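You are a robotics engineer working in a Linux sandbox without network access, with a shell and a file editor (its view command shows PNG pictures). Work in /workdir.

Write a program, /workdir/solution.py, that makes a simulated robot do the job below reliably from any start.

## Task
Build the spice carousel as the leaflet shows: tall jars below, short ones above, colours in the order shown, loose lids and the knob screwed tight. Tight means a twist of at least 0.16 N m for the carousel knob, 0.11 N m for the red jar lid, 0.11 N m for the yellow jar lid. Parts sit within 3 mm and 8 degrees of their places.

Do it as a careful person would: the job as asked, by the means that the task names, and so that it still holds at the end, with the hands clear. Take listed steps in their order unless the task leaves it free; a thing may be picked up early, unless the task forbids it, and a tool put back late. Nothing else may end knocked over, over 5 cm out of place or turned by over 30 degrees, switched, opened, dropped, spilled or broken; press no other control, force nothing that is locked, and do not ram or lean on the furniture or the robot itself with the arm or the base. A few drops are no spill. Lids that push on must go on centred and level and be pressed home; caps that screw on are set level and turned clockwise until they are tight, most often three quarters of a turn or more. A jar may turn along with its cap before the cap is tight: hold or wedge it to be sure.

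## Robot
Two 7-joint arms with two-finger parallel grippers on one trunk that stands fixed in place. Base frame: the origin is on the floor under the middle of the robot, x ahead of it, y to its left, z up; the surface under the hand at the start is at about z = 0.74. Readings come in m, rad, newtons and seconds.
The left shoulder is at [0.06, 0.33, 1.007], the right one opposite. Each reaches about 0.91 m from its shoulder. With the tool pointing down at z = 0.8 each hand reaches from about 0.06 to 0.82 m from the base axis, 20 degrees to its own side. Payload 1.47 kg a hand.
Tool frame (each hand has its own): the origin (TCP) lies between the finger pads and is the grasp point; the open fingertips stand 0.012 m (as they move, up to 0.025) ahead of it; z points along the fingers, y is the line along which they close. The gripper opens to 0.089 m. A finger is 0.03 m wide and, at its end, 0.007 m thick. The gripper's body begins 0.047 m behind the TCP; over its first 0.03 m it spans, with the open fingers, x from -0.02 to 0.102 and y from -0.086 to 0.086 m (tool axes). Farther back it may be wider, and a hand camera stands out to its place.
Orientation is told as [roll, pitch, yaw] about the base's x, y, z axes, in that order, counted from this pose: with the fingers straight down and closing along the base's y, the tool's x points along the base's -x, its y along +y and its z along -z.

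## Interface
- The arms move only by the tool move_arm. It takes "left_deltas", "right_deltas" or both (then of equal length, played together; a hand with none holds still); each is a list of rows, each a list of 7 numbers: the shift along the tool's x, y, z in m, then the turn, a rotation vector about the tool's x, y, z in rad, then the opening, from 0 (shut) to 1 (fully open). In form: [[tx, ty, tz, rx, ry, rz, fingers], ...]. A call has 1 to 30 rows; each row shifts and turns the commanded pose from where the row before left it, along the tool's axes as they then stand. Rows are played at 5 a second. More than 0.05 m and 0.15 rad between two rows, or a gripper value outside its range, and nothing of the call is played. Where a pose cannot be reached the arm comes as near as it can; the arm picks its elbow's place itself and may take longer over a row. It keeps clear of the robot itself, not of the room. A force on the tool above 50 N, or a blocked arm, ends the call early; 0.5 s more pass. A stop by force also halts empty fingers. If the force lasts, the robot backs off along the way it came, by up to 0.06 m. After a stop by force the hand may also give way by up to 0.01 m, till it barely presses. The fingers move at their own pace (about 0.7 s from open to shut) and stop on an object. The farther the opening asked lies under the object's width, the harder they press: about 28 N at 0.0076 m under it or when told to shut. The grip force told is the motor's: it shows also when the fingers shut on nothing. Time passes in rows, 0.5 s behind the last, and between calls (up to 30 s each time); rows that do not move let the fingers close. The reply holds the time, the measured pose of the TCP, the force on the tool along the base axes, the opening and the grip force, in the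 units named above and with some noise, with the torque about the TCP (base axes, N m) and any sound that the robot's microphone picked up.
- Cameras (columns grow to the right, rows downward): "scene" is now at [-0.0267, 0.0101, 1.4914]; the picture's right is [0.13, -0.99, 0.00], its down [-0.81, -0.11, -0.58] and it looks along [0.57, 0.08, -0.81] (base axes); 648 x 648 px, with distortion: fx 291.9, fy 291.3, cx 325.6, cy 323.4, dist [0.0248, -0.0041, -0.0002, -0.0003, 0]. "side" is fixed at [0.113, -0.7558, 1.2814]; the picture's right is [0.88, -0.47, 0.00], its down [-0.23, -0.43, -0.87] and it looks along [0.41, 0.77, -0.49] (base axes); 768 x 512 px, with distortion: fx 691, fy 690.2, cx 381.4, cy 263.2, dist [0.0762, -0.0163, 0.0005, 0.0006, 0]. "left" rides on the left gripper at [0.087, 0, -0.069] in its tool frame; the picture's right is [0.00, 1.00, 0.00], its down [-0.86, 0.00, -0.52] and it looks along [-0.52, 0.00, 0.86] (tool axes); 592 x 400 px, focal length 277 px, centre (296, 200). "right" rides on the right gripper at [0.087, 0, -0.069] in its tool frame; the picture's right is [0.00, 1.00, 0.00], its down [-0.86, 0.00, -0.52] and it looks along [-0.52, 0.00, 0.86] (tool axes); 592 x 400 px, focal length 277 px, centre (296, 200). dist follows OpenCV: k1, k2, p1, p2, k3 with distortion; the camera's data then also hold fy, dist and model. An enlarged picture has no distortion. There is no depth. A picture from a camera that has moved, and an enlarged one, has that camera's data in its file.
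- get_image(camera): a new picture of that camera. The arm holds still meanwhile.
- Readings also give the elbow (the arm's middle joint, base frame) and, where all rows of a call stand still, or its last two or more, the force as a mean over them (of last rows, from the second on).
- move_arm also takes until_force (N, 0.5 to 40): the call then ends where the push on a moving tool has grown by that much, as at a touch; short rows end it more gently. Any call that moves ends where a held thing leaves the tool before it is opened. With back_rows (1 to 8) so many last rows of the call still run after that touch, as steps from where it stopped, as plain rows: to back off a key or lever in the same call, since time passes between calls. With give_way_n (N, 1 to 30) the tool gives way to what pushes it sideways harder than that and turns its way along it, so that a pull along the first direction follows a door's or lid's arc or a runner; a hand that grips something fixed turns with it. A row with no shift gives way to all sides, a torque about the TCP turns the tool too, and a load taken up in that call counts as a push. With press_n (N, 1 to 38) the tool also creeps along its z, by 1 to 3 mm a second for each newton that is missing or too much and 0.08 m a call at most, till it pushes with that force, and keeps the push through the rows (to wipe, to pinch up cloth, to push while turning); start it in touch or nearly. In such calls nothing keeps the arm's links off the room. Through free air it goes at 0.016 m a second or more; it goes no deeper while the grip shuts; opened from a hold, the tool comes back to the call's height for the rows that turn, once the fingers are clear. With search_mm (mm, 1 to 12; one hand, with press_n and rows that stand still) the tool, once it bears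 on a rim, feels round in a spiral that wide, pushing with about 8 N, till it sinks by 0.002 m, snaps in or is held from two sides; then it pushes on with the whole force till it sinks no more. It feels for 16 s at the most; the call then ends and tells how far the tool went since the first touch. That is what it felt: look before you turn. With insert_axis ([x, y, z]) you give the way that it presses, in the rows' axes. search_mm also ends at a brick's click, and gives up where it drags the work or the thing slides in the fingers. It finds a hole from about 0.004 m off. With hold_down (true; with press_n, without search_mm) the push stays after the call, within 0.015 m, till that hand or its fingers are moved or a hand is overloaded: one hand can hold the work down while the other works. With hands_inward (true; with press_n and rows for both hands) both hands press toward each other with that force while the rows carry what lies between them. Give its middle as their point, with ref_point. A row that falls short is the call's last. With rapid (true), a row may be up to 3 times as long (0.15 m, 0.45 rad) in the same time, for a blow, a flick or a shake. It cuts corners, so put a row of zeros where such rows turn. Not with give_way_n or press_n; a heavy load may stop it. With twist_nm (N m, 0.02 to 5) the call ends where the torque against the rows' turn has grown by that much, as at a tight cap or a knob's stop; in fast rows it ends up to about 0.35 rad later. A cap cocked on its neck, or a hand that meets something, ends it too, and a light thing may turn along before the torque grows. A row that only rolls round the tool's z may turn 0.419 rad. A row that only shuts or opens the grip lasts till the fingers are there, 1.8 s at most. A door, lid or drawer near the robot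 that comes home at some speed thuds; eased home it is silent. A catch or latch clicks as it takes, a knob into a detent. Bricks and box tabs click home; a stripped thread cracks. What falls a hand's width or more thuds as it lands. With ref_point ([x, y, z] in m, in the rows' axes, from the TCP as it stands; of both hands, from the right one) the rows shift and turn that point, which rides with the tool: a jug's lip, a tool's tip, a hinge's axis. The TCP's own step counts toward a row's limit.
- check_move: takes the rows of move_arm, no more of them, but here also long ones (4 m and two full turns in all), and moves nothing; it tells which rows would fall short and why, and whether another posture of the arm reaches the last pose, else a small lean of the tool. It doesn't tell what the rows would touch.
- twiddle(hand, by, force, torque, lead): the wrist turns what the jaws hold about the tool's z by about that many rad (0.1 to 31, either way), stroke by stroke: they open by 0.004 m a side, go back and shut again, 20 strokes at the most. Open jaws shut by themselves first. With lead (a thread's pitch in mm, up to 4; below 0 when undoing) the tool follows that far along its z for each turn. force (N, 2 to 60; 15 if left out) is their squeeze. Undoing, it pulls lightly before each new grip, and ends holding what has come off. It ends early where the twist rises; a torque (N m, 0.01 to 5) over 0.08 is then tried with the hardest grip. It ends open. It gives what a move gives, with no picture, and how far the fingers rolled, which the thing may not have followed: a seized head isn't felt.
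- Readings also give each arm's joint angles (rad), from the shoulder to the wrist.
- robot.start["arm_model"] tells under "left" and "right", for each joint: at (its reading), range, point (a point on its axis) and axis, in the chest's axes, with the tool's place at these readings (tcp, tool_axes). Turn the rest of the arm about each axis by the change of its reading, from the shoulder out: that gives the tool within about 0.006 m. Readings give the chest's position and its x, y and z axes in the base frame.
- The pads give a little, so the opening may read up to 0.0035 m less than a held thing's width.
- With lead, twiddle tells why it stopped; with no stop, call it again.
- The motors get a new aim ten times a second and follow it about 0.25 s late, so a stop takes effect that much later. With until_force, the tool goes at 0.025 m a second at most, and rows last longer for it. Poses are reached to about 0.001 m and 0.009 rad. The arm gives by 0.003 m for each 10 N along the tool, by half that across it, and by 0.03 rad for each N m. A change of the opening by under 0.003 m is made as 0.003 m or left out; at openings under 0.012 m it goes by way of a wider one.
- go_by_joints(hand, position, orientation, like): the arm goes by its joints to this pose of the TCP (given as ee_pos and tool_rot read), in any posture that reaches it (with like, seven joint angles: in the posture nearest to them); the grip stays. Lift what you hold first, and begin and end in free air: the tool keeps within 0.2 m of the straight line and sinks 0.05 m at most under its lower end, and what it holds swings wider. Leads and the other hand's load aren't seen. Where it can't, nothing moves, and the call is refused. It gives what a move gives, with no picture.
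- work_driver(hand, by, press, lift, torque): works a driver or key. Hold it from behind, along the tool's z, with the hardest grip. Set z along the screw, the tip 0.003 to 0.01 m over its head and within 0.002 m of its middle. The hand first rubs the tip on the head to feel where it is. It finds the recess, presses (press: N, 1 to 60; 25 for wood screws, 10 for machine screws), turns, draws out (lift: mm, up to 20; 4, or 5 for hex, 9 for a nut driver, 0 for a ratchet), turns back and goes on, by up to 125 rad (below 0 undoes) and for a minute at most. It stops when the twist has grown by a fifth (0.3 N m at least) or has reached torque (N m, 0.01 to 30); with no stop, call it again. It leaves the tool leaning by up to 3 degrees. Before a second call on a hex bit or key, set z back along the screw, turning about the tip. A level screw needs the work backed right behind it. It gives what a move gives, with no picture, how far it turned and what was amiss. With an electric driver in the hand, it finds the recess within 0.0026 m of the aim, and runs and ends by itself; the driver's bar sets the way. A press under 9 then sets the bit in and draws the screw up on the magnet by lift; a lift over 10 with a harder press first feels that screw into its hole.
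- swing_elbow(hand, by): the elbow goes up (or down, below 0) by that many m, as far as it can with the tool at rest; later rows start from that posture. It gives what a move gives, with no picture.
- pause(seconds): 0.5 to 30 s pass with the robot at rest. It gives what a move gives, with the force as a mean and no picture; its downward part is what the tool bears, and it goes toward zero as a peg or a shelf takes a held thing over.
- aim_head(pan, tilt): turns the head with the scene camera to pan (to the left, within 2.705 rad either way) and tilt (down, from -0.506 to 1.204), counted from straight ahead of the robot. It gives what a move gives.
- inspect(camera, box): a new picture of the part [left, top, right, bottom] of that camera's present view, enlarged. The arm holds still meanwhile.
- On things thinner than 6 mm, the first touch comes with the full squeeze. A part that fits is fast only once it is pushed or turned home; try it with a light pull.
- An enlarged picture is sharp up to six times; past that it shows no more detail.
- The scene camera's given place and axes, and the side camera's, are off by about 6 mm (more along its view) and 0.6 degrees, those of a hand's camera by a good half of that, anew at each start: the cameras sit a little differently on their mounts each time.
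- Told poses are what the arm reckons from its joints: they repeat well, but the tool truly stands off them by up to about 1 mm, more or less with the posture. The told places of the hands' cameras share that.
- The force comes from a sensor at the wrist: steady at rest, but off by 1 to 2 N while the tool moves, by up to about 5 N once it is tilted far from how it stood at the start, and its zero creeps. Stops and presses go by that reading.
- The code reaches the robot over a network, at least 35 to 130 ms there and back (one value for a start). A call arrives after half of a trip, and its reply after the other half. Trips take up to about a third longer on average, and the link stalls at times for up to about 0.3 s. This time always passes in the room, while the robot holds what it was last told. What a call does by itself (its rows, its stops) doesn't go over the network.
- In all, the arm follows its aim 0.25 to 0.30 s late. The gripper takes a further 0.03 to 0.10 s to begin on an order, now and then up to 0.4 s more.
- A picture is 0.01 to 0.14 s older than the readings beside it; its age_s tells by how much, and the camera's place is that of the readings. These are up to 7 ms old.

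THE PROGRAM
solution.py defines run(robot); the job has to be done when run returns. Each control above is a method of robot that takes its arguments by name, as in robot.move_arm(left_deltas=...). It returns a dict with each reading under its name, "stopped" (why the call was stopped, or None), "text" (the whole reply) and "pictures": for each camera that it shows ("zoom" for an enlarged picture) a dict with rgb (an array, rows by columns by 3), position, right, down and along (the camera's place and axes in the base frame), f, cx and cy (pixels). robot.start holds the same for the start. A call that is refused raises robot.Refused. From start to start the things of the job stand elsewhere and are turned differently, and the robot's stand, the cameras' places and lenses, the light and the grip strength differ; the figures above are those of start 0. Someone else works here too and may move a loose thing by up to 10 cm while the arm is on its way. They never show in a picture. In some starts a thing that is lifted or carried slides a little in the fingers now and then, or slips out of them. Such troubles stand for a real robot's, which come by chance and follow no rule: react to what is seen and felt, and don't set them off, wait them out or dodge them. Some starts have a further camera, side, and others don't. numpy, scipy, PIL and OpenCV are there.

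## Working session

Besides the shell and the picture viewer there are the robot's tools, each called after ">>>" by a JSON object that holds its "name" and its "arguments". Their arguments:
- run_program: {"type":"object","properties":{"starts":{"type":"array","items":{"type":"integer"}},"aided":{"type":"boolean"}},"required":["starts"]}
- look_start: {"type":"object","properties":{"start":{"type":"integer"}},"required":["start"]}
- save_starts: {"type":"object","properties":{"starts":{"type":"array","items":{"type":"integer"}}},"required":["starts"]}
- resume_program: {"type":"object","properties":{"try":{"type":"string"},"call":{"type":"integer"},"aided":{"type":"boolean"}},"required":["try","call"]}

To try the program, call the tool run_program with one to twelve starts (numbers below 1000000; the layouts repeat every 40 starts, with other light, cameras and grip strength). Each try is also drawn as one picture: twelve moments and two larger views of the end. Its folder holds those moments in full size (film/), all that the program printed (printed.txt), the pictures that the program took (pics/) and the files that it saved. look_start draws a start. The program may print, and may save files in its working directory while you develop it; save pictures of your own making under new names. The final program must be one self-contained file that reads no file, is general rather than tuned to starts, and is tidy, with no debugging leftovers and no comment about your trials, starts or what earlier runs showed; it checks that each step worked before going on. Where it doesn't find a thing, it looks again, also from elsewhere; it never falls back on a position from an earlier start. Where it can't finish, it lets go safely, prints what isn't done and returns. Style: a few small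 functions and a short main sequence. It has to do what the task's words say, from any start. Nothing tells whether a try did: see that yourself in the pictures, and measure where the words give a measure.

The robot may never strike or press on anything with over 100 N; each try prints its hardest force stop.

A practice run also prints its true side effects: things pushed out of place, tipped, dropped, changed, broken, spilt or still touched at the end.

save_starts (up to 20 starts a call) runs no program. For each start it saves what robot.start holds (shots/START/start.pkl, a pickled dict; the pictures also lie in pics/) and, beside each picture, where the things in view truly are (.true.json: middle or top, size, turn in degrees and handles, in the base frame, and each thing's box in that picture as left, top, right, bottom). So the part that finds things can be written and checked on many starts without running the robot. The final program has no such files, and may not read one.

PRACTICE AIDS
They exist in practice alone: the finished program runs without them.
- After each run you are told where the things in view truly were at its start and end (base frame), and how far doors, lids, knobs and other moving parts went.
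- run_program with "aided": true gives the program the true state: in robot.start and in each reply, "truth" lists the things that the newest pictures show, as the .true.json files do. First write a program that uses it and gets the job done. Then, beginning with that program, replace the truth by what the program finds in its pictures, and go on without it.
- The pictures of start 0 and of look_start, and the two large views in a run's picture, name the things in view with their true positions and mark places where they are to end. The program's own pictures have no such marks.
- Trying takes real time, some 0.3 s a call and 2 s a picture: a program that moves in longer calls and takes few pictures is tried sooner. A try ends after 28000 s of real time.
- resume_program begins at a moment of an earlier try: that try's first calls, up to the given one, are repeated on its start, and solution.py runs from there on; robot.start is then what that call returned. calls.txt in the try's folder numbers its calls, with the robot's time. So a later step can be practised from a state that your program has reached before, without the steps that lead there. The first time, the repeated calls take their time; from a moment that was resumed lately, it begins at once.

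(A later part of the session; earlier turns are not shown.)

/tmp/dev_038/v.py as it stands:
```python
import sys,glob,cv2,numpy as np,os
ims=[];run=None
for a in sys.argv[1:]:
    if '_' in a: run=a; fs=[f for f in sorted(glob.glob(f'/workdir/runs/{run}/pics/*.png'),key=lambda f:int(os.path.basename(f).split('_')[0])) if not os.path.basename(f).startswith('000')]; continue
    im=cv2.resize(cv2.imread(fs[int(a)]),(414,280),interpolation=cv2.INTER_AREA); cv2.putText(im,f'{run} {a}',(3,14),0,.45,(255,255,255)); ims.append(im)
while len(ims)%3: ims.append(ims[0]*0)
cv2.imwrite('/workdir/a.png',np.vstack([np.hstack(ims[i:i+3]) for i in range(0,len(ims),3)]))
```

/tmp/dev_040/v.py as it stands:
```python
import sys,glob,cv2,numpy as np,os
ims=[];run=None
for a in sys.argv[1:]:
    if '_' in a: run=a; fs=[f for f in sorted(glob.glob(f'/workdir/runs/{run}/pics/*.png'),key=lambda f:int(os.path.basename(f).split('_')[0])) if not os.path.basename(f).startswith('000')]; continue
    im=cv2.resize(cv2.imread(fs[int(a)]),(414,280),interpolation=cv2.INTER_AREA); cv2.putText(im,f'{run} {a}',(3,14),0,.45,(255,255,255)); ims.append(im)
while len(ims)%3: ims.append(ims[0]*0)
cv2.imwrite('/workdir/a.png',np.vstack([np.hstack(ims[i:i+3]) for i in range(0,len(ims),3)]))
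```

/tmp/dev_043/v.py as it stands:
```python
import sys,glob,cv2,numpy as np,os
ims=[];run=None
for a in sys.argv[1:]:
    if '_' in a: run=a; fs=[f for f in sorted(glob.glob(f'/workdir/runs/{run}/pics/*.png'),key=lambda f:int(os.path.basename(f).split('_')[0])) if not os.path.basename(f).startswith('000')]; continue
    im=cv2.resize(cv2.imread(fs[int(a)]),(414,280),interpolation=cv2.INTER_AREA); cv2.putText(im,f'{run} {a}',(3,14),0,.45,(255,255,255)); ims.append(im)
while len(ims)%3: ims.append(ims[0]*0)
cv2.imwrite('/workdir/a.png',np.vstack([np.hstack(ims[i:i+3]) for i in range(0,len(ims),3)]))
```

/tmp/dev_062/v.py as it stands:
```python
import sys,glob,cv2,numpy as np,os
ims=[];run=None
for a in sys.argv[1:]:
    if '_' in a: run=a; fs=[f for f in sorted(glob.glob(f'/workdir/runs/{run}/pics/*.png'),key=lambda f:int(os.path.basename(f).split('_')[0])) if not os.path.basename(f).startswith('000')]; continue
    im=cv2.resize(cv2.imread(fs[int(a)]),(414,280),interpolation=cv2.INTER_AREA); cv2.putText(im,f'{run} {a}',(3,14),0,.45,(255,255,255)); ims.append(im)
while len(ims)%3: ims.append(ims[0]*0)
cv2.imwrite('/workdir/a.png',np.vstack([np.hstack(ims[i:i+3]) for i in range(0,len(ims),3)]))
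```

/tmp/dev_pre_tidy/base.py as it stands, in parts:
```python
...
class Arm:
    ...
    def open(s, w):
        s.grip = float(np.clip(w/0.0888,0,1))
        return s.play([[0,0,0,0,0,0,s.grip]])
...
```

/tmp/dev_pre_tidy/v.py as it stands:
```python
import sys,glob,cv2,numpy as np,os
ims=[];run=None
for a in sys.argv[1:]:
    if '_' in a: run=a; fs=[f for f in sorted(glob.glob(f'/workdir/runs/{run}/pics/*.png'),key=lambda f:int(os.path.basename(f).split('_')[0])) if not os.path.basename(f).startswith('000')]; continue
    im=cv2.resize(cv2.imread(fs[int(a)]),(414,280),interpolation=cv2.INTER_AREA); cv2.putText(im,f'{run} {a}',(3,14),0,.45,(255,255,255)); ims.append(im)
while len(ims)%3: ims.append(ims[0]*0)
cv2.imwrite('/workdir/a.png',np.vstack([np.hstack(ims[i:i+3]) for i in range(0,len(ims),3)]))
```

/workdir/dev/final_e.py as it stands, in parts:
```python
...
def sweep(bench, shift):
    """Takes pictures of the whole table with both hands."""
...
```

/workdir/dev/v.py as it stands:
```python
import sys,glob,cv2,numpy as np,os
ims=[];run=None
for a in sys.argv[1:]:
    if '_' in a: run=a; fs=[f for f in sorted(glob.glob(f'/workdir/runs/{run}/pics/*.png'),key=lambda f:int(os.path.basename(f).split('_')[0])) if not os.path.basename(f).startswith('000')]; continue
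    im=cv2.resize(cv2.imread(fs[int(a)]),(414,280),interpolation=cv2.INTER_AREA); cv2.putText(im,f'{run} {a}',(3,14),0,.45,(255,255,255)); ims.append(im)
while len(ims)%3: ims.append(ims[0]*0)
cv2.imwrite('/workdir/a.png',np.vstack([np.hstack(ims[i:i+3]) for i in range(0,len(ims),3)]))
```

>>> {"name": "run_program", "arguments": {"starts": [209,210,211,212,213,214,215,216,217,218,219,220]}}

```text
start 209: the program ran to its end; ended at 2229 s after 1471 calls; force stops 0; side effects: none; picture: runs/074_start209/film.png
truly, at the start (base frame, m): carousel foot middle [0.762, -0.021, 0.831], turned -65.0 degrees; glide ring middle [0.62, -0.024, 0.75], turned 82.0 degrees; spacer sleeve middle [0.599, -0.231, 0.781], turned -145.0 degrees; carousel tray middle [0.747, 0.18, 0.761], turned -89.0 degrees; paprika jar middle [0.567, 0.245, 0.787], turned 82.0 degrees; cumin jar middle [0.712, 0.312, 0.787], turned 179.0 degrees; oregano jar middle [0.512, 0.045, 0.788], turned -120.0 degrees; salt jar middle [0.679, 0.379, 0.788], turned -123.0 degrees; pepper jar middle [0.528, 0.122, 0.788], turned 133.0 degrees; garlic jar middle [0.599, 0.374, 0.788], turned 31.0 degrees; carousel tray middle [0.752, -0.25, 0.761], turned -89.0 degrees; chili jar middle [0.602, -0.333, 0.772], turned 108.0 degrees; turmeric jar middle [0.486, -0.431, 0.773], turned -139.0 degrees; coriander jar middle [0.618, -0.133, 0.773], turned 95.0 degrees; thyme jar middle [0.659, -0.46, 0.773], turned 129.0 degrees; cloves jar middle [0.489, -0.276, 0.773], turned -96.0 degrees
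truly, at the end (base frame, m): carousel foot middle [0.755, -0.075, 0.831], turned -68.0 degrees; glide ring middle [0.756, -0.075, 0.768], turned 6.0 degrees; spacer sleeve middle [0.755, -0.075, 0.837], turned -85.0 degrees; carousel tray middle [0.756, -0.075, 0.787], turned -102.0 degrees; paprika jar middle [0.699, -0.063, 0.818], turned 42.0 degrees; cumin jar middle [0.717, -0.118, 0.818], turned -127.0 degrees; oregano jar middle [0.775, -0.13, 0.819], turned 16.0 degrees; salt jar middle [0.812, -0.087, 0.819], turned 30.0 degrees; pepper jar middle [0.794, -0.032, 0.819], turned 25.0 degrees; garlic jar middle [0.738, -0.02, 0.819], turned -33.0 degrees; carousel tray middle [0.755, -0.075, 0.887], turned 137.0 degrees; chili jar middle [0.699, -0.062, 0.903], turned 85.0 degrees; turmeric jar middle [0.716, -0.118, 0.904], turned -90.0 degrees; coriander jar middle [0.774, -0.129, 0.904], turned 175.0 degrees; thyme jar middle [0.812, -0.086, 0.904], turned -88.0 degrees; cloves jar middle [0.795, -0.031, 0.904], turned 138.0 degrees
Trouble: the wood foot isn't where it should be
Trouble: the left arm was stopped: stopped in row 2 (left hand): the held thing left the tool; the commanded pose is now the measured one
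Trouble: the left arm was stopped: stopped in row 2 (left hand): the held thing left the tool; the commanded pose is now the measured one
Trouble: the right arm was stopped: stopped in row 2 (right hand): the held thing left the tool; the commanded pose is now the measured one

start 210: the program ran to its end; ended at 1987 s after 1344 calls; force stops 0; side effects: none; picture: runs/074_start210/film.png
truly, at the start (base frame, m): carousel foot middle [0.749, -0.012, 0.831], turned -91.0 degrees; glide ring middle [0.619, 0.029, 0.75], turned -91.0 degrees; spacer sleeve middle [0.624, -0.023, 0.781], turned 67.0 degrees; carousel tray middle [0.857, 0.2, 0.761], turned -149.0 degrees; paprika jar middle [0.627, 0.212, 0.787], turned -123.0 degrees; cumin jar middle [0.611, 0.092, 0.787], turned -37.0 degrees; oregano jar middle [0.546, 0.369, 0.788], turned -27.0 degrees; salt jar middle [0.623, 0.323, 0.788], turned -48.0 degrees; pepper jar middle [0.514, 0.155, 0.788], turned -118.0 degrees; garlic jar middle [0.504, 0.28, 0.788], turned -134.0 degrees; carousel tray middle [0.756, -0.227, 0.761], turned -91.0 degrees; chili jar middle [0.616, -0.21, 0.772], turned 94.0 degrees; turmeric jar middle [0.617, -0.278, 0.773], turned -142.0 degrees; coriander jar middle [0.586, -0.124, 0.773], turned 86.0 degrees; thyme jar middle [0.659, -0.394, 0.773], turned 117.0 degrees; cloves jar middle [0.502, -0.252, 0.773], turned -6.0 degrees
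truly, at the end (base frame, m): carousel foot middle [0.748, -0.012, 0.831], turned -91.0 degrees; glide ring middle [0.748, -0.012, 0.768], turned 136.0 degrees; spacer sleeve middle [0.748, -0.013, 0.837], turned 46.0 degrees; carousel tray middle [0.748, -0.013, 0.787], turned -166.0 degrees; paprika jar middle [0.693, 0.004, 0.818], turned -132.0 degrees; cumin jar middle [0.706, -0.053, 0.818], turned 29.0 degrees; oregano jar middle [0.763, -0.068, 0.819], turned 70.0 degrees; salt jar middle [0.803, -0.028, 0.819], turned 114.0 degrees; pepper jar middle [0.79, 0.027, 0.819], turned 127.0 degrees; garlic jar middle [0.734, 0.044, 0.819], turned -174.0 degrees; carousel tray middle [0.748, -0.012, 0.887], turned 13.0 degrees; chili jar middle [0.693, 0.006, 0.903], turned 90.0 degrees; turmeric jar middle [0.706, -0.052, 0.904], turned -105.0 degrees; coriander jar middle [0.762, -0.067, 0.904], turned 167.0 degrees; thyme jar middle [0.804, -0.027, 0.904], turned -69.0 degrees; cloves jar middle [0.79, 0.029, 0.904], turned -148.0 degrees

start 211: the program ran to its end; ended at 1924 s after 1270 calls; force stops 0; side effects: none; picture: runs/074_start211/film.png
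truly, at the start (base frame, m): carousel foot middle [0.73, 0.074, 0.831], turned -90.0 degrees; glide ring middle [0.581, 0.078, 0.75], turned -89.0 degrees; spacer sleeve middle [0.514, -0.079, 0.781], turned 98.0 degrees; carousel tray middle [0.763, 0.329, 0.761], turned -153.0 degrees; paprika jar middle [0.599, 0.354, 0.787], turned 169.0 degrees; cumin jar middle [0.588, 0.273, 0.787], turned -125.0 degrees; oregano jar middle [0.503, 0.154, 0.788], turned -113.0 degrees; salt jar middle [0.518, 0.471, 0.788], turned 126.0 degrees; pepper jar middle [0.497, 0.221, 0.788], turned -6.0 degrees; garlic jar middle [0.504, 0.331, 0.788], turned 8.0 degrees; carousel tray middle [0.741, -0.141, 0.761], turned -90.0 degrees; chili jar middle [0.545, -0.31, 0.772], turned 33.0 degrees; turmeric jar middle [0.5, -0.229, 0.773], turned -97.0 degrees; coriander jar middle [0.615, -0.151, 0.773], turned 87.0 degrees; thyme jar middle [0.625, -0.322, 0.773], turned 47.0 degrees; cloves jar middle [0.493, -0.146, 0.773], turned -91.0 degrees
truly, at the end (base frame, m): carousel foot middle [0.73, 0.075, 0.831], turned -90.0 degrees; glide ring middle [0.73, 0.075, 0.768], turned 80.0 degrees; spacer sleeve middle [0.731, 0.075, 0.837], turned 37.0 degrees; carousel tray middle [0.73, 0.074, 0.787], turned 86.0 degrees; paprika jar middle [0.672, 0.077, 0.818], turned 157.0 degrees; cumin jar middle [0.698, 0.027, 0.818], turned -76.0 degrees; oregano jar middle [0.757, 0.022, 0.819], turned 0.0 degrees; salt jar middle [0.788, 0.072, 0.819], turned -61.0 degrees; pepper jar middle [0.761, 0.123, 0.819], turned -113.0 degrees; garlic jar middle [0.704, 0.126, 0.819], turned -47.0 degrees; carousel tray middle [0.73, 0.076, 0.887], turned -34.0 degrees; chili jar middle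 [0.673, 0.081, 0.903], turned 23.0 degrees; turmeric jar middle [0.699, 0.027, 0.904], turned -24.0 degrees; coriander jar middle [0.757, 0.024, 0.904], turned -178.0 degrees; thyme jar middle [0.789, 0.073, 0.904], turned -141.0 degrees; cloves jar middle [0.762, 0.124, 0.904], turned 128.0 degrees
Trouble: the right arm was stopped: stopped in row 6 (right hand): the held thing left the tool; the commanded pose is now the measured one
Trouble: the right arm was stopped: stopped in row 2 (right hand): the held thing left the tool; the commanded pose is now the measured one

start 212: the program ran to its end; ended at 2830 s after 1831 calls; force stops 0; side effects: none; picture: runs/074_start212/film.png
truly, at the start (base frame, m): carousel foot middle [0.694, 0.128, 0.831], turned -90.0 degrees; glide ring middle [0.556, 0.121, 0.75], turned -26.0 degrees; spacer sleeve middle [0.437, 0.163, 0.781], turned -174.0 degrees; carousel tray middle [0.777, 0.338, 0.761], turned -166.0 degrees; paprika jar middle [0.552, 0.402, 0.787], turned -32.0 degrees; cumin jar middle [0.567, 0.284, 0.787], turned -51.0 degrees; oregano jar middle [0.439, 0.525, 0.788], turned 53.0 degrees; salt jar middle [0.646, 0.508, 0.788], turned 34.0 degrees; pepper jar middle [0.438, 0.268, 0.788], turned 169.0 degrees; garlic jar middle [0.486, 0.398, 0.788], turned -84.0 degrees; carousel tray middle [0.703, -0.087, 0.761], turned -90.0 degrees; chili jar middle [0.563, -0.072, 0.772], turned 95.0 degrees; turmeric jar middle [0.489, -0.151, 0.773], turned -158.0 degrees; coriander jar middle [0.455, -0.002, 0.773], turned 22.0 degrees; thyme jar middle [0.595, -0.234, 0.773], turned 144.0 degrees; cloves jar middle [0.478, -0.088, 0.773], turned 87.0 degrees
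truly, at the end (base frame, m): carousel foot middle [0.694, 0.128, 0.831], turned -90.0 degrees; glide ring middle [0.695, 0.128, 0.768], turned -159.0 degrees; spacer sleeve middle [0.437, 0.163, 0.781], turned -174.0 degrees; carousel tray middle [0.695, 0.128, 0.787], turned -16.0 degrees; paprika jar middle [0.639, 0.114, 0.818], turned 43.0 degrees; cumin jar middle [0.679, 0.073, 0.818], turned 31.0 degrees; oregano jar middle [0.736, 0.088, 0.819], turned 174.0 degrees; salt jar middle [0.751, 0.144, 0.819], turned -137.0 degrees; pepper jar middle [0.71, 0.185, 0.819], turned 74.0 degrees; garlic jar middle [0.653, 0.17, 0.819], turned -160.0 degrees; carousel tray middle [0.703, -0.087, 0.761], turned -90.0 degrees; chili jar middle [0.563, -0.072, 0.772], turned 95.0 degrees; turmeric jar middle [0.489, -0.151, 0.773], turned -158.0 degrees; coriander jar middle [0.455, -0.002, 0.773], turned 22.0 degrees; thyme jar middle [0.595, -0.234, 0.773], turned 144.0 degrees; cloves jar middle [0.478, -0.088, 0.773], turned 87.0 degrees
Trouble: the left arm was stopped: stopped in row 8 (left hand): the held thing left the tool; the commanded pose is now the measured one
Trouble: the left arm was stopped: stopped in row 2 (left hand): the held thing left the tool; the commanded pose is now the measured one
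Trouble: the left arm was stopped: stopped in row 9 (left hand): the held thing left the tool; the commanded pose is now the measured one
Trouble: the red lid doesn't go on to its seat
Trouble: the red lid doesn't come tight
Trouble: the red lid doesn't come tight
Trouble: the red lid doesn't come tight
Trouble: the red lid doesn't come tight
Trouble: the red lid doesn't come tight
Trouble: the red lid doesn't come tight
Not done: red lid of the tall jar, tall jars, sleeve, upper tray, short jars, red lid of the short jar, colours over each other, knob, last check of the colours

start 213: the program ran to its end; ended at 2162 s after 1363 calls; force stops 0; side effects: none; picture: runs/074_start213/film.png
truly, at the start (base frame, m): carousel foot middle [0.772, -0.043, 0.831], turned -91.0 degrees; glide ring middle [0.522, 0.081, 0.75], turned -166.0 degrees; spacer sleeve middle [0.592, -0.138, 0.781], turned -17.0 degrees; carousel tray middle [0.866, 0.188, 0.761], turned -8.0 degrees; paprika jar middle [0.661, 0.338, 0.787], turned 126.0 degrees; cumin jar middle [0.644, 0.08, 0.787], turned 94.0 degrees; oregano jar middle [0.581, 0.446, 0.779], turned 37.0 degrees; salt jar middle [0.543, 0.279, 0.788], turned -164.0 degrees; pepper jar middle [0.748, 0.353, 0.788], turned -56.0 degrees; garlic jar middle [0.537, 0.177, 0.788], turned -105.0 degrees; carousel tray middle [0.778, -0.258, 0.761], turned -91.0 degrees; chili jar middle [0.629, -0.192, 0.772], turned -94.0 degrees; turmeric jar middle [0.539, -0.393, 0.773], turned -33.0 degrees; coriander jar middle [0.702, -0.422, 0.773], turned 129.0 degrees; thyme jar middle [0.636, -0.4, 0.773], turned 94.0 degrees; cloves jar middle [0.558, -0.279, 0.773], turned 131.0 degrees
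truly, at the end (base frame, m): carousel foot middle [0.772, -0.043, 0.831], turned -91.0 degrees; glide ring middle [0.773, -0.043, 0.768], turned 41.0 degrees; spacer sleeve middle [0.772, -0.043, 0.837], turned -9.0 degrees; carousel tray middle [0.772, -0.043, 0.787], turned -104.0 degrees; paprika jar middle [0.716, -0.03, 0.818], turned 148.0 degrees; cumin jar middle [0.732, -0.084, 0.818], turned -173.0 degrees; oregano jar middle [0.79, -0.099, 0.819], turned 109.0 degrees; salt jar middle [0.83, -0.057, 0.819], turned 11.0 degrees; pepper jar middle [0.814, -0.002, 0.819], turned -180.0 degrees; garlic jar middle [0.756, 0.012, 0.819], turned -153.0 degrees; carousel tray middle [0.772, -0.043, 0.887], turned -44.0 degrees; chili jar middle [0.716, -0.029, 0.903], turned -144.0 degrees; turmeric jar middle [0.733, -0.086, 0.904], turned 37.0 degrees; coriander jar middle [0.79, -0.099, 0.904], turned -114.0 degrees; thyme jar middle [0.83, -0.057, 0.904], turned -91.0 degrees; cloves jar middle [0.813, 0.0, 0.904], turned -10.0 degrees

start 214: the program ran to its end; ended at 2314 s after 1517 calls; force stops 0; side effects: none; picture: runs/074_start214/film.png
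truly, at the start (base frame, m): carousel foot middle [0.802, 0.099, 0.831], turned -157.0 degrees; glide ring middle [0.652, 0.106, 0.75], turned -91.0 degrees; spacer sleeve middle [0.559, -0.277, 0.781], turned 167.0 degrees; carousel tray middle [0.858, 0.345, 0.761], turned -114.0 degrees; paprika jar middle [0.596, 0.12, 0.787], turned -99.0 degrees; cumin jar middle [0.559, 0.486, 0.787], turned -43.0 degrees; oregano jar middle [0.624, 0.492, 0.788], turned -91.0 degrees; salt jar middle [0.528, 0.389, 0.788], turned 33.0 degrees; pepper jar middle [0.572, 0.007, 0.788], turned 27.0 degrees; garlic jar middle [0.7, 0.443, 0.788], turned -171.0 degrees; carousel tray middle [0.788, -0.116, 0.761], turned 98.0 degrees; chili jar middle [0.739, -0.314, 0.772], turned -108.0 degrees; turmeric jar middle [0.638, -0.213, 0.773], turned 73.0 degrees; coriander jar middle [0.65, -0.054, 0.773], turned -118.0 degrees; thyme jar middle [0.664, -0.393, 0.77], turned 96.0 degrees; cloves jar middle [0.546, -0.203, 0.773], turned -29.0 degrees
truly, at the end (base frame, m): carousel foot middle [0.801, 0.099, 0.831], turned -157.0 degrees; glide ring middle [0.802, 0.099, 0.768], turned 104.0 degrees; spacer sleeve middle [0.802, 0.099, 0.837], turned -140.0 degrees; carousel tray middle [0.802, 0.099, 0.787], turned 20.0 degrees; paprika jar middle [0.745, 0.109, 0.818], turned -171.0 degrees; cumin jar middle [0.764, 0.055, 0.818], turned -34.0 degrees; oregano jar middle [0.822, 0.045, 0.819], turned 25.0 degrees; salt jar middle [0.859, 0.089, 0.819], turned -162.0 degrees; pepper jar middle [0.84, 0.142, 0.819], turned -82.0 degrees; garlic jar middle [0.783, 0.154, 0.819], turned 112.0 degrees; carousel tray middle [0.801, 0.1, 0.887], turned -163.0 degrees; chili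 jar middle [0.744, 0.113, 0.903], turned -143.0 degrees; turmeric jar middle [0.762, 0.056, 0.904], turned 90.0 degrees; coriander jar middle [0.819, 0.044, 0.904], turned -10.0 degrees; thyme jar middle [0.858, 0.088, 0.904], turned 151.0 degrees; cloves jar middle [0.841, 0.141, 0.904], turned 175.0 degrees
Trouble: the red short jar isn't where it should be

start 215: the program ran to its end; ended at 1951 s after 1307 calls; force stops 0; side effects: none; picture: runs/074_start215/film.png
truly, at the start (base frame, m): carousel foot middle [0.738, 0.05, 0.831], turned -88.0 degrees; glide ring middle [0.466, 0.373, 0.75], turned 163.0 degrees; spacer sleeve middle [0.629, -0.265, 0.781], turned 65.0 degrees; carousel tray middle [0.755, 0.273, 0.761], turned 13.0 degrees; paprika jar middle [0.596, 0.324, 0.787], turned 171.0 degrees; cumin jar middle [0.603, 0.164, 0.787], turned 97.0 degrees; oregano jar middle [0.495, 0.44, 0.788], turned 96.0 degrees; salt jar middle [0.645, 0.457, 0.788], turned 151.0 degrees; pepper jar middle [0.521, 0.201, 0.788], turned 134.0 degrees; garlic jar middle [0.518, 0.281, 0.788], turned 134.0 degrees; carousel tray middle [0.757, -0.164, 0.761], turned -88.0 degrees; chili jar middle [0.718, -0.306, 0.772], turned -22.0 degrees; turmeric jar middle [0.518, -0.126, 0.773], turned -168.0 degrees; coriander jar middle [0.525, 0.132, 0.773], turned 93.0 degrees; thyme jar middle [0.494, -0.275, 0.773], turned -88.0 degrees; cloves jar middle [0.639, -0.333, 0.773], turned 146.0 degrees
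truly, at the end (base frame, m): carousel foot middle [0.738, 0.05, 0.831], turned -88.0 degrees; glide ring middle [0.737, 0.05, 0.768], turned -24.0 degrees; spacer sleeve middle [0.738, 0.05, 0.837], turned 126.0 degrees; carousel tray middle [0.738, 0.05, 0.787], turned 34.0 degrees; paprika jar middle [0.681, 0.046, 0.818], turned 177.0 degrees; cumin jar middle [0.713, -0.002, 0.818], turned -179.0 degrees; oregano jar middle [0.771, 0.002, 0.819], turned -162.0 degrees; salt jar middle [0.796, 0.054, 0.819], turned -44.0 degrees; pepper jar middle [0.763, 0.102, 0.819], turned 39.0 degrees; garlic jar middle [0.706, 0.098, 0.819], turned 86.0 degrees; carousel tray middle [0.738, 0.05, 0.887], turned 154.0 degrees; chili jar middle [0.681, 0.045, 0.903], turned -24.0 degrees; turmeric jar middle [0.714, -0.003, 0.904], turned -123.0 degrees; coriander jar middle [0.771, 0.002, 0.904], turned -120.0 degrees; thyme jar middle [0.797, 0.053, 0.904], turned 85.0 degrees; cloves jar middle [0.765, 0.101, 0.904], turned 30.0 degrees

start 216: the program ran to its end; ended at 2338 s after 1500 calls; force stops 0; side effects: none; picture: runs/074_start216/film.png
truly, at the start (base frame, m): carousel foot middle [0.635, -0.051, 0.831], turned -91.0 degrees; glide ring middle [0.506, -0.008, 0.75], turned -91.0 degrees; spacer sleeve middle [0.501, 0.161, 0.781], turned -57.0 degrees; carousel tray middle [0.716, 0.192, 0.761], turned 179.0 degrees; paprika jar middle [0.613, 0.329, 0.787], turned -166.0 degrees; cumin jar middle [0.508, 0.072, 0.787], turned 94.0 degrees; oregano jar middle [0.454, 0.389, 0.788], turned -4.0 degrees; salt jar middle [0.46, 0.325, 0.788], turned 177.0 degrees; pepper jar middle [0.429, 0.114, 0.788], turned 131.0 degrees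; garlic jar middle [0.575, 0.162, 0.788], turned 158.0 degrees; carousel tray middle [0.64, -0.266, 0.761], turned -91.0 degrees; chili jar middle [0.486, -0.23, 0.772], turned 63.0 degrees; turmeric jar middle [0.45, -0.494, 0.772], turned 180.0 degrees; coriander jar middle [0.639, -0.39, 0.773], turned -173.0 degrees; thyme jar middle [0.531, -0.406, 0.773], turned 178.0 degrees; cloves jar middle [0.395, -0.287, 0.773], turned 113.0 degrees
truly, at the end (base frame, m): carousel foot middle [0.635, -0.051, 0.831], turned -91.0 degrees; glide ring middle [0.636, -0.051, 0.768], turned 78.0 degrees; spacer sleeve middle [0.636, -0.051, 0.837], turned -121.0 degrees; carousel tray middle [0.636, -0.051, 0.787], turned 0.0 degrees; paprika jar middle [0.585, -0.023, 0.818], turned 162.0 degrees; cumin jar middle [0.586, -0.08, 0.818], turned 143.0 degrees; oregano jar middle [0.637, -0.109, 0.819], turned 52.0 degrees; salt jar middle [0.686, -0.078, 0.819], turned -56.0 degrees; pepper jar middle [0.686, -0.021, 0.819], turned -20.0 degrees; garlic jar middle [0.635, 0.007, 0.819], turned 92.0 degrees; carousel tray middle [0.636, -0.051, 0.887], turned 119.0 degrees; chili jar middle [0.587, -0.022, 0.903], turned 46.0 degrees; turmeric jar middle [0.585, -0.08, 0.904], turned -64.0 degrees; coriander jar middle [0.635, -0.109, 0.904], turned -76.0 degrees; thyme jar middle [0.686, -0.081, 0.904], turned -25.0 degrees; cloves jar middle [0.688, -0.025, 0.904], turned -50.0 degrees
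Trouble: the left arm was stopped: stopped in row 2 (left hand): the held thing left the tool; the commanded pose is now the measured one
Trouble: the left arm was stopped: stopped in row 7 (left hand): the held thing left the tool; the commanded pose is now the measured one
Trouble: the left hand closed to 0.0000 m, not on something 0.0430 m wide
Trouble: the right arm was stopped: stopped in row 2 (right hand): the held thing left the tool; the commanded pose is now the measured one

start 217: the program ran to its end; ended at 2070 s after 1351 calls; force stops 0; side effects: none; picture: runs/074_start217/film.png
truly, at the start (base frame, m): carousel foot middle [0.691, 0.047, 0.831], turned -91.0 degrees; glide ring middle [0.561, 0.089, 0.75], turned -91.0 degrees; spacer sleeve middle [0.449, 0.184, 0.781], turned -31.0 degrees; carousel tray middle [0.704, 0.262, 0.761], turned -91.0 degrees; paprika jar middle [0.671, 0.394, 0.787], turned 117.0 degrees; cumin jar middle [0.507, 0.266, 0.787], turned -80.0 degrees; oregano jar middle [0.556, 0.337, 0.788], turned -130.0 degrees; salt jar middle [0.452, 0.344, 0.788], turned 11.0 degrees; pepper jar middle [0.586, 0.48, 0.788], turned -115.0 degrees; garlic jar middle [0.492, 0.45, 0.788], turned 44.0 degrees; carousel tray middle [0.698, -0.168, 0.761], turned -91.0 degrees; chili jar middle [0.585, -0.399, 0.77], turned 0.0 degrees; turmeric jar middle [0.683, -0.306, 0.773], turned 78.0 degrees; coriander jar middle [0.53, 0.186, 0.773], turned -92.0 degrees; thyme jar middle [0.493, -0.328, 0.773], turned -43.0 degrees; cloves jar middle [0.526, -0.219, 0.773], turned -86.0 degrees
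truly, at the end (base frame, m): carousel foot middle [0.691, 0.047, 0.831], turned -91.0 degrees; glide ring middle [0.691, 0.047, 0.768], turned 121.0 degrees; spacer sleeve middle [0.69, 0.047, 0.837], turned -39.0 degrees; carousel tray middle [0.691, 0.047, 0.787], turned -108.0 degrees; paprika jar middle [0.648, 0.008, 0.818], turned 179.0 degrees; cumin jar middle [0.703, -0.01, 0.818], turned 72.0 degrees; oregano jar middle [0.747, 0.028, 0.819], turned 46.0 degrees; salt jar middle [0.734, 0.087, 0.819], turned -118.0 degrees; pepper jar middle [0.68, 0.103, 0.819], turned 130.0 degrees; garlic jar middle [0.636, 0.064, 0.819], turned -4.0 degrees; carousel tray middle [0.691, 0.048, 0.887], turned 134.0 degrees; chili jar middle [0.65, 0.007, 0.903], turned 122.0 degrees; turmeric jar middle [0.704, -0.009, 0.904], turned 175.0 degrees; coriander jar middle [0.747, 0.031, 0.904], turned 141.0 degrees; thyme jar middle [0.733, 0.087, 0.904], turned -151.0 degrees; cloves jar middle [0.678, 0.104, 0.904], turned 174.0 degrees
Trouble: the left arm was stopped: stopped in row 9 (left hand): the held thing left the tool; the commanded pose is now the measured one
Trouble: the left arm was stopped: stopped in row 8 (left hand): the held thing left the tool; the commanded pose is now the measured one

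start 218: the program ran to its end; ended at 1995 s after 1319 calls; force stops 0; side effects: none; picture: runs/074_start218/film.png
truly, at the start (base frame, m): carousel foot middle [0.747, -0.045, 0.831], turned -90.0 degrees; glide ring middle [0.617, -0.005, 0.75], turned -90.0 degrees; spacer sleeve middle [0.555, -0.265, 0.781], turned 147.0 degrees; carousel tray middle [0.771, 0.196, 0.761], turned -7.0 degrees; paprika jar middle [0.581, 0.201, 0.787], turned -33.0 degrees; cumin jar middle [0.62, 0.132, 0.787], turned 10.0 degrees; oregano jar middle [0.69, 0.359, 0.788], turned 118.0 degrees; salt jar middle [0.604, 0.335, 0.788], turned 46.0 degrees; pepper jar middle [0.505, 0.364, 0.788], turned -84.0 degrees; garlic jar middle [0.511, 0.201, 0.788], turned 164.0 degrees; carousel tray middle [0.783, -0.293, 0.761], turned -91.0 degrees; chili jar middle [0.494, -0.434, 0.772], turned 172.0 degrees; turmeric jar middle [0.621, -0.233, 0.773], turned -97.0 degrees; coriander jar middle [0.617, -0.165, 0.773], turned -117.0 degrees; thyme jar middle [0.616, -0.502, 0.77], turned -47.0 degrees; cloves jar middle [0.504, -0.334, 0.773], turned 37.0 degrees
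truly, at the end (base frame, m): carousel foot middle [0.747, -0.045, 0.831], turned -90.0 degrees; glide ring middle [0.747, -0.045, 0.768], turned 59.0 degrees; spacer sleeve middle [0.746, -0.044, 0.837], turned 128.0 degrees; carousel tray middle [0.747, -0.045, 0.787], turned -169.0 degrees; paprika jar middle [0.692, -0.027, 0.818], turned -44.0 degrees; cumin jar middle [0.704, -0.083, 0.818], turned 72.0 degrees; oregano jar middle [0.759, -0.102, 0.819], turned -124.0 degrees; salt jar middle [0.802, -0.063, 0.819], turned -155.0 degrees; pepper jar middle [0.791, -0.006, 0.819], turned 144.0 degrees; garlic jar middle [0.737, 0.011, 0.819], turned 107.0 degrees; carousel tray middle [0.746, -0.045, 0.887], turned -48.0 degrees; chili jar middle [0.691, -0.028, 0.903], turned 161.0 degrees; turmeric jar middle [0.704, -0.083, 0.904], turned -33.0 degrees; coriander jar middle [0.759, -0.101, 0.904], turned -35.0 degrees; thyme jar middle [0.801, -0.062, 0.904], turned -148.0 degrees; cloves jar middle [0.789, -0.006, 0.904], turned -92.0 degrees
Trouble: the left hand closed to 0.0000 m, not on something 0.0250 m wide

start 219: the program ran to its end; ended at 2011 s after 1325 calls; force stops 0; side effects: none; picture: runs/074_start219/film.png
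truly, at the start (base frame, m): carousel foot middle [0.745, 0.011, 0.831], turned -87.0 degrees; glide ring middle [0.831, 0.152, 0.75], turned -31.0 degrees; spacer sleeve middle [0.673, 0.15, 0.781], turned 160.0 degrees; carousel tray middle [0.752, 0.297, 0.761], turned 11.0 degrees; paprika jar middle [0.499, 0.392, 0.787], turned -133.0 degrees; cumin jar middle [0.61, 0.214, 0.787], turned -100.0 degrees; oregano jar middle [0.472, 0.305, 0.788], turned -93.0 degrees; salt jar middle [0.585, 0.393, 0.788], turned 126.0 degrees; pepper jar middle [0.499, 0.195, 0.788], turned -17.0 degrees; garlic jar middle [0.602, 0.283, 0.788], turned -81.0 degrees; carousel tray middle [0.765, -0.203, 0.761], turned -87.0 degrees; chili jar middle [0.575, -0.194, 0.772], turned 19.0 degrees; turmeric jar middle [0.513, -0.349, 0.773], turned -167.0 degrees; coriander jar middle [0.602, -0.064, 0.773], turned -73.0 degrees; thyme jar middle [0.601, -0.391, 0.773], turned -88.0 degrees; cloves jar middle [0.686, -0.364, 0.773], turned 145.0 degrees
truly, at the end (base frame, m): carousel foot middle [0.744, 0.011, 0.831], turned -87.0 degrees; glide ring middle [0.745, 0.011, 0.768], turned 120.0 degrees; spacer sleeve middle [0.744, 0.011, 0.837], turned 97.0 degrees; carousel tray middle [0.745, 0.011, 0.787], turned -169.0 degrees; paprika jar middle [0.69, 0.029, 0.818], turned -177.0 degrees; cumin jar middle [0.701, -0.027, 0.818], turned -60.0 degrees; oregano jar middle [0.756, -0.045, 0.819], turned 24.0 degrees; salt jar middle [0.8, -0.008, 0.819], turned -64.0 degrees; pepper jar middle [0.789, 0.049, 0.819], turned -132.0 degrees; garlic jar middle [0.735, 0.067, 0.819], turned -150.0 degrees; carousel tray middle [0.745, 0.011, 0.887], turned -169.0 degrees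; chili jar middle [0.691, 0.03, 0.903], turned -25.0 degrees; turmeric jar middle [0.701, -0.027, 0.904], turned -120.0 degrees; coriander jar middle [0.755, -0.047, 0.904], turned -4.0 degrees; thyme jar middle [0.8, -0.009, 0.904], turned 78.0 degrees; cloves jar middle [0.789, 0.049, 0.904], turned 3.0 degrees

start 220: the program ran to its end; ended at 2232 s after 1399 calls; force stops 0; side effects: none; picture: runs/074_start220/film.png
truly, at the start (base frame, m): carousel foot middle [0.665, 0.047, 0.831], turned -90.0 degrees; glide ring middle [0.535, 0.086, 0.75], turned -90.0 degrees; spacer sleeve middle [0.526, -0.011, 0.781], turned -119.0 degrees; carousel tray middle [0.68, 0.314, 0.761], turned 84.0 degrees; paprika jar middle [0.543, 0.215, 0.787], turned 52.0 degrees; cumin jar middle [0.472, 0.133, 0.787], turned 145.0 degrees; oregano jar middle [0.498, 0.337, 0.788], turned 53.0 degrees; salt jar middle [0.52, 0.512, 0.782], turned -151.0 degrees; pepper jar middle [0.409, 0.444, 0.788], turned -27.0 degrees; garlic jar middle [0.417, 0.268, 0.788], turned 101.0 degrees; carousel tray middle [0.677, -0.168, 0.761], turned -90.0 degrees; chili jar middle [0.532, -0.107, 0.772], turned -17.0 degrees; turmeric jar middle [0.431, -0.275, 0.773], turned 43.0 degrees; coriander jar middle [0.636, -0.329, 0.773], turned -173.0 degrees; thyme jar middle [0.535, -0.409, 0.77], turned 85.0 degrees; cloves jar middle [0.457, -0.194, 0.773], turned 132.0 degrees
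truly, at the end (base frame, m): carousel foot middle [0.665, 0.047, 0.831], turned -90.0 degrees; glide ring middle [0.665, 0.047, 0.768], turned -154.0 degrees; spacer sleeve middle [0.664, 0.048, 0.837], turned 143.0 degrees; carousel tray middle [0.665, 0.047, 0.787], turned -65.0 degrees; paprika jar middle [0.617, 0.082, 0.818], turned 21.0 degrees; cumin jar middle [0.613, 0.024, 0.818], turned 174.0 degrees; oregano jar middle [0.661, -0.01, 0.819], turned 118.0 degrees; salt jar middle [0.713, 0.015, 0.819], turned -28.0 degrees; pepper jar middle [0.718, 0.073, 0.819], turned 167.0 degrees; garlic jar middle [0.669, 0.105, 0.819], turned 15.0 degrees; carousel tray middle [0.664, 0.047, 0.887], turned 176.0 degrees; chili jar middle [0.615, 0.079, 0.903], turned -88.0 degrees; turmeric jar middle [0.612, 0.021, 0.904], turned 60.0 degrees; coriander jar middle [0.659, -0.011, 0.904], turned -82.0 degrees; thyme jar middle [0.713, 0.015, 0.904], turned -45.0 degrees; cloves jar middle [0.715, 0.074, 0.904], turned -41.0 degrees
Trouble: the left hand closed to 0.0000 m, not on something 0.0400 m wide
```

```bash
cd /workdir/dev; ls /workdir/runs/074_start209/film; python3 - <<'E'
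import cv2
im=cv2.imread('/workdir/runs/074_start209/film.png'); print(im.shape)
E
ls *.py | tr '\n' ' '; cat > seq.py <<'E'
import sys
L=[l.split() for l in open(f'/workdir/runs/{sys.argv[1]}/calls.txt')]
ab={'get_image':'I','move_arm':'m','check_move':'c','go_by_joints':'J'}
s='';n=0
for l in L:
    k=ab.get(l[3],'?')
    if k=='I': n+=1; k=f'[{n-1}]'
    if int(l[0])%100==0: s+=f'\n{l[0]}: '
    s+=k
import re
s=re.sub(r'm{6,}',lambda m:f'm*{len(m[0])}',s); s=re.sub(r'(\[\d+\])(m\[\d+\]){9,}',lambda m:m[1]+'..sweep..'+m[2],s)
print(s)
E
mv seq.py sq.py; python3 sq.py 074_start212 | head -14
```

```text
00_0s.png
01_80s.png
02_144s.png
03_235s.png
04_361s.png
05_562s.png
06_782s.png
07_1016s.png
08_1256s.png
09_1547s.png
10_1909s.png
11_2229s.png
(1000, 1280, 3)
ba.py base.py cov.py cov2.py cov3.py cr.py d1.py d2.py d3.py d3c.py d4.py d4c.py d5.py d6.py d7.py d8.py d9.py e1.py e10.py e13.py e14.py e15.py e16.py e17.py e18.py e19.py e2.py e20.py e21.py e22.py e23.py e24.py e25.py e26.py e27.py e28.py e29.py e3.py e30.py e31.py e32.py e33.py e34.py e4.py e40.py e41.py e5.py e6.py e7.py e8.py e9.py ed.py ef.py exp.py f1.py f2.py f3.py fin.py final_b.py final_c.py final_d.py final_e.py hm.py j.py k.py k2.py lib.py lidtab.py lint.py lying.py m.py mk193.py mont.py off.py off_c.py p1.py p2.py p3.py p4.py q.py r1.py resume_tail.py s1.py sl.py sl2.py st1.py st2.py st3.py t.py t1.py t2.py t3.py tail.py v.py x.py x1.py x_drop.py x_now.py xh.py [0][1]..sweep..m[13]JJcm[14]mJcm[15]cm*6cmm[16]m*8[17]mJJcm[18]mJcmm[19]cm*7cmm[20]m*8[21]mJcm[22]cmmmm
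100: mmcmm[23]m*8[24]mJcm[25]cm*9[26]mJcm[27]cm*7cm[28]m*7[29]mJcm[30]cm*7[31]mJcm[32]cmmmmcmmmmmJm[33]m[34]m[35]m[36]m[37]m[38]m[39]
200: m[40]m[41]m[42]m[43]m[44]JJcm[45]mJJcm[46]mJJcm[47]mJcm[48]mJcm[49]mJJcm[50]mJcm[51]mJcm[52]cm*7cmmm[53]m*8[54]mJJcm[55]cm*7cm[56]m*8
300: [57]mJcm[58]cm*10[59]mJcm[60]cm*10Jm[61]..sweep..m[72]JJcm[73]mJJcm[74]mJJcm[75]cmmmmcm[76]m*8[77]mJcm[78]cm
400: mmmmm[79]mJcm[80]cm*7cm[81]m*8[82]mJcm[83]cm*7[84]mJcm[85]cmmmmcm[86]m*6[87]mJcm[88]cm*8[89]mJcm[90]cm*7[91]mJcm[92]c
500: m*9[93]mJcm[94]mJm[95]..sweep..m[106]JJcm[107]mJJcm[108]mJJcm[109]mJcm[110]mJcm[111]cmmmcm[112]m*8[113]mJJcmcm[114]mmmmJcm[115]
600: cm*42Jmm[116]mJJcm[117]cm*12[118]mJcm[119]cm*6cmmmmmJm[120]m[121]m[122]m[123]m[124]m[125]m[126]
700: m[127]m[128]m[129]m[130]m[131]JJcm[132]mJJcm[133]mJJcm[134]cm*6cm[135]m*8[136]m*8[137]m*8[138]m*13Jm[139]..sweep..m[149]
800: m[150]JJcm[151]mJJcm[152]mJcm[153]cm*8cm[154]m*10[155]mJcm[156]cm*7[157]mJcmcm[158]mmmmmJcmm[159]cm*27
900: m*40Jm*6Jm[160]..sweep..m[171]JJcm[172]mJJcm[173]mJcm[174]cm*8[175]mJ
1000: cmcm[176]mmmmJcm[177]cm*86
1100: mmJm*6Jm[178]..sweep..m[189]JJcm[190]mJJcm[191]mJcm[192]cm*10[193]mJcmcm[194]mmmmJcm[195]cm*22
1200: m*55Jm*6Jm[196]..sweep..m[207]JJcm[208]mJJcm[209]mJ
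1300: cm[210]cm*10[211]mJcmcm[212]mmmJcm[213]cm*70
```

```bash
cd /workdir/dev; python3 v.py 074_start212 119 133 134 135 136 137 138 153 154 155 157 159
```

```text
(no output)
```

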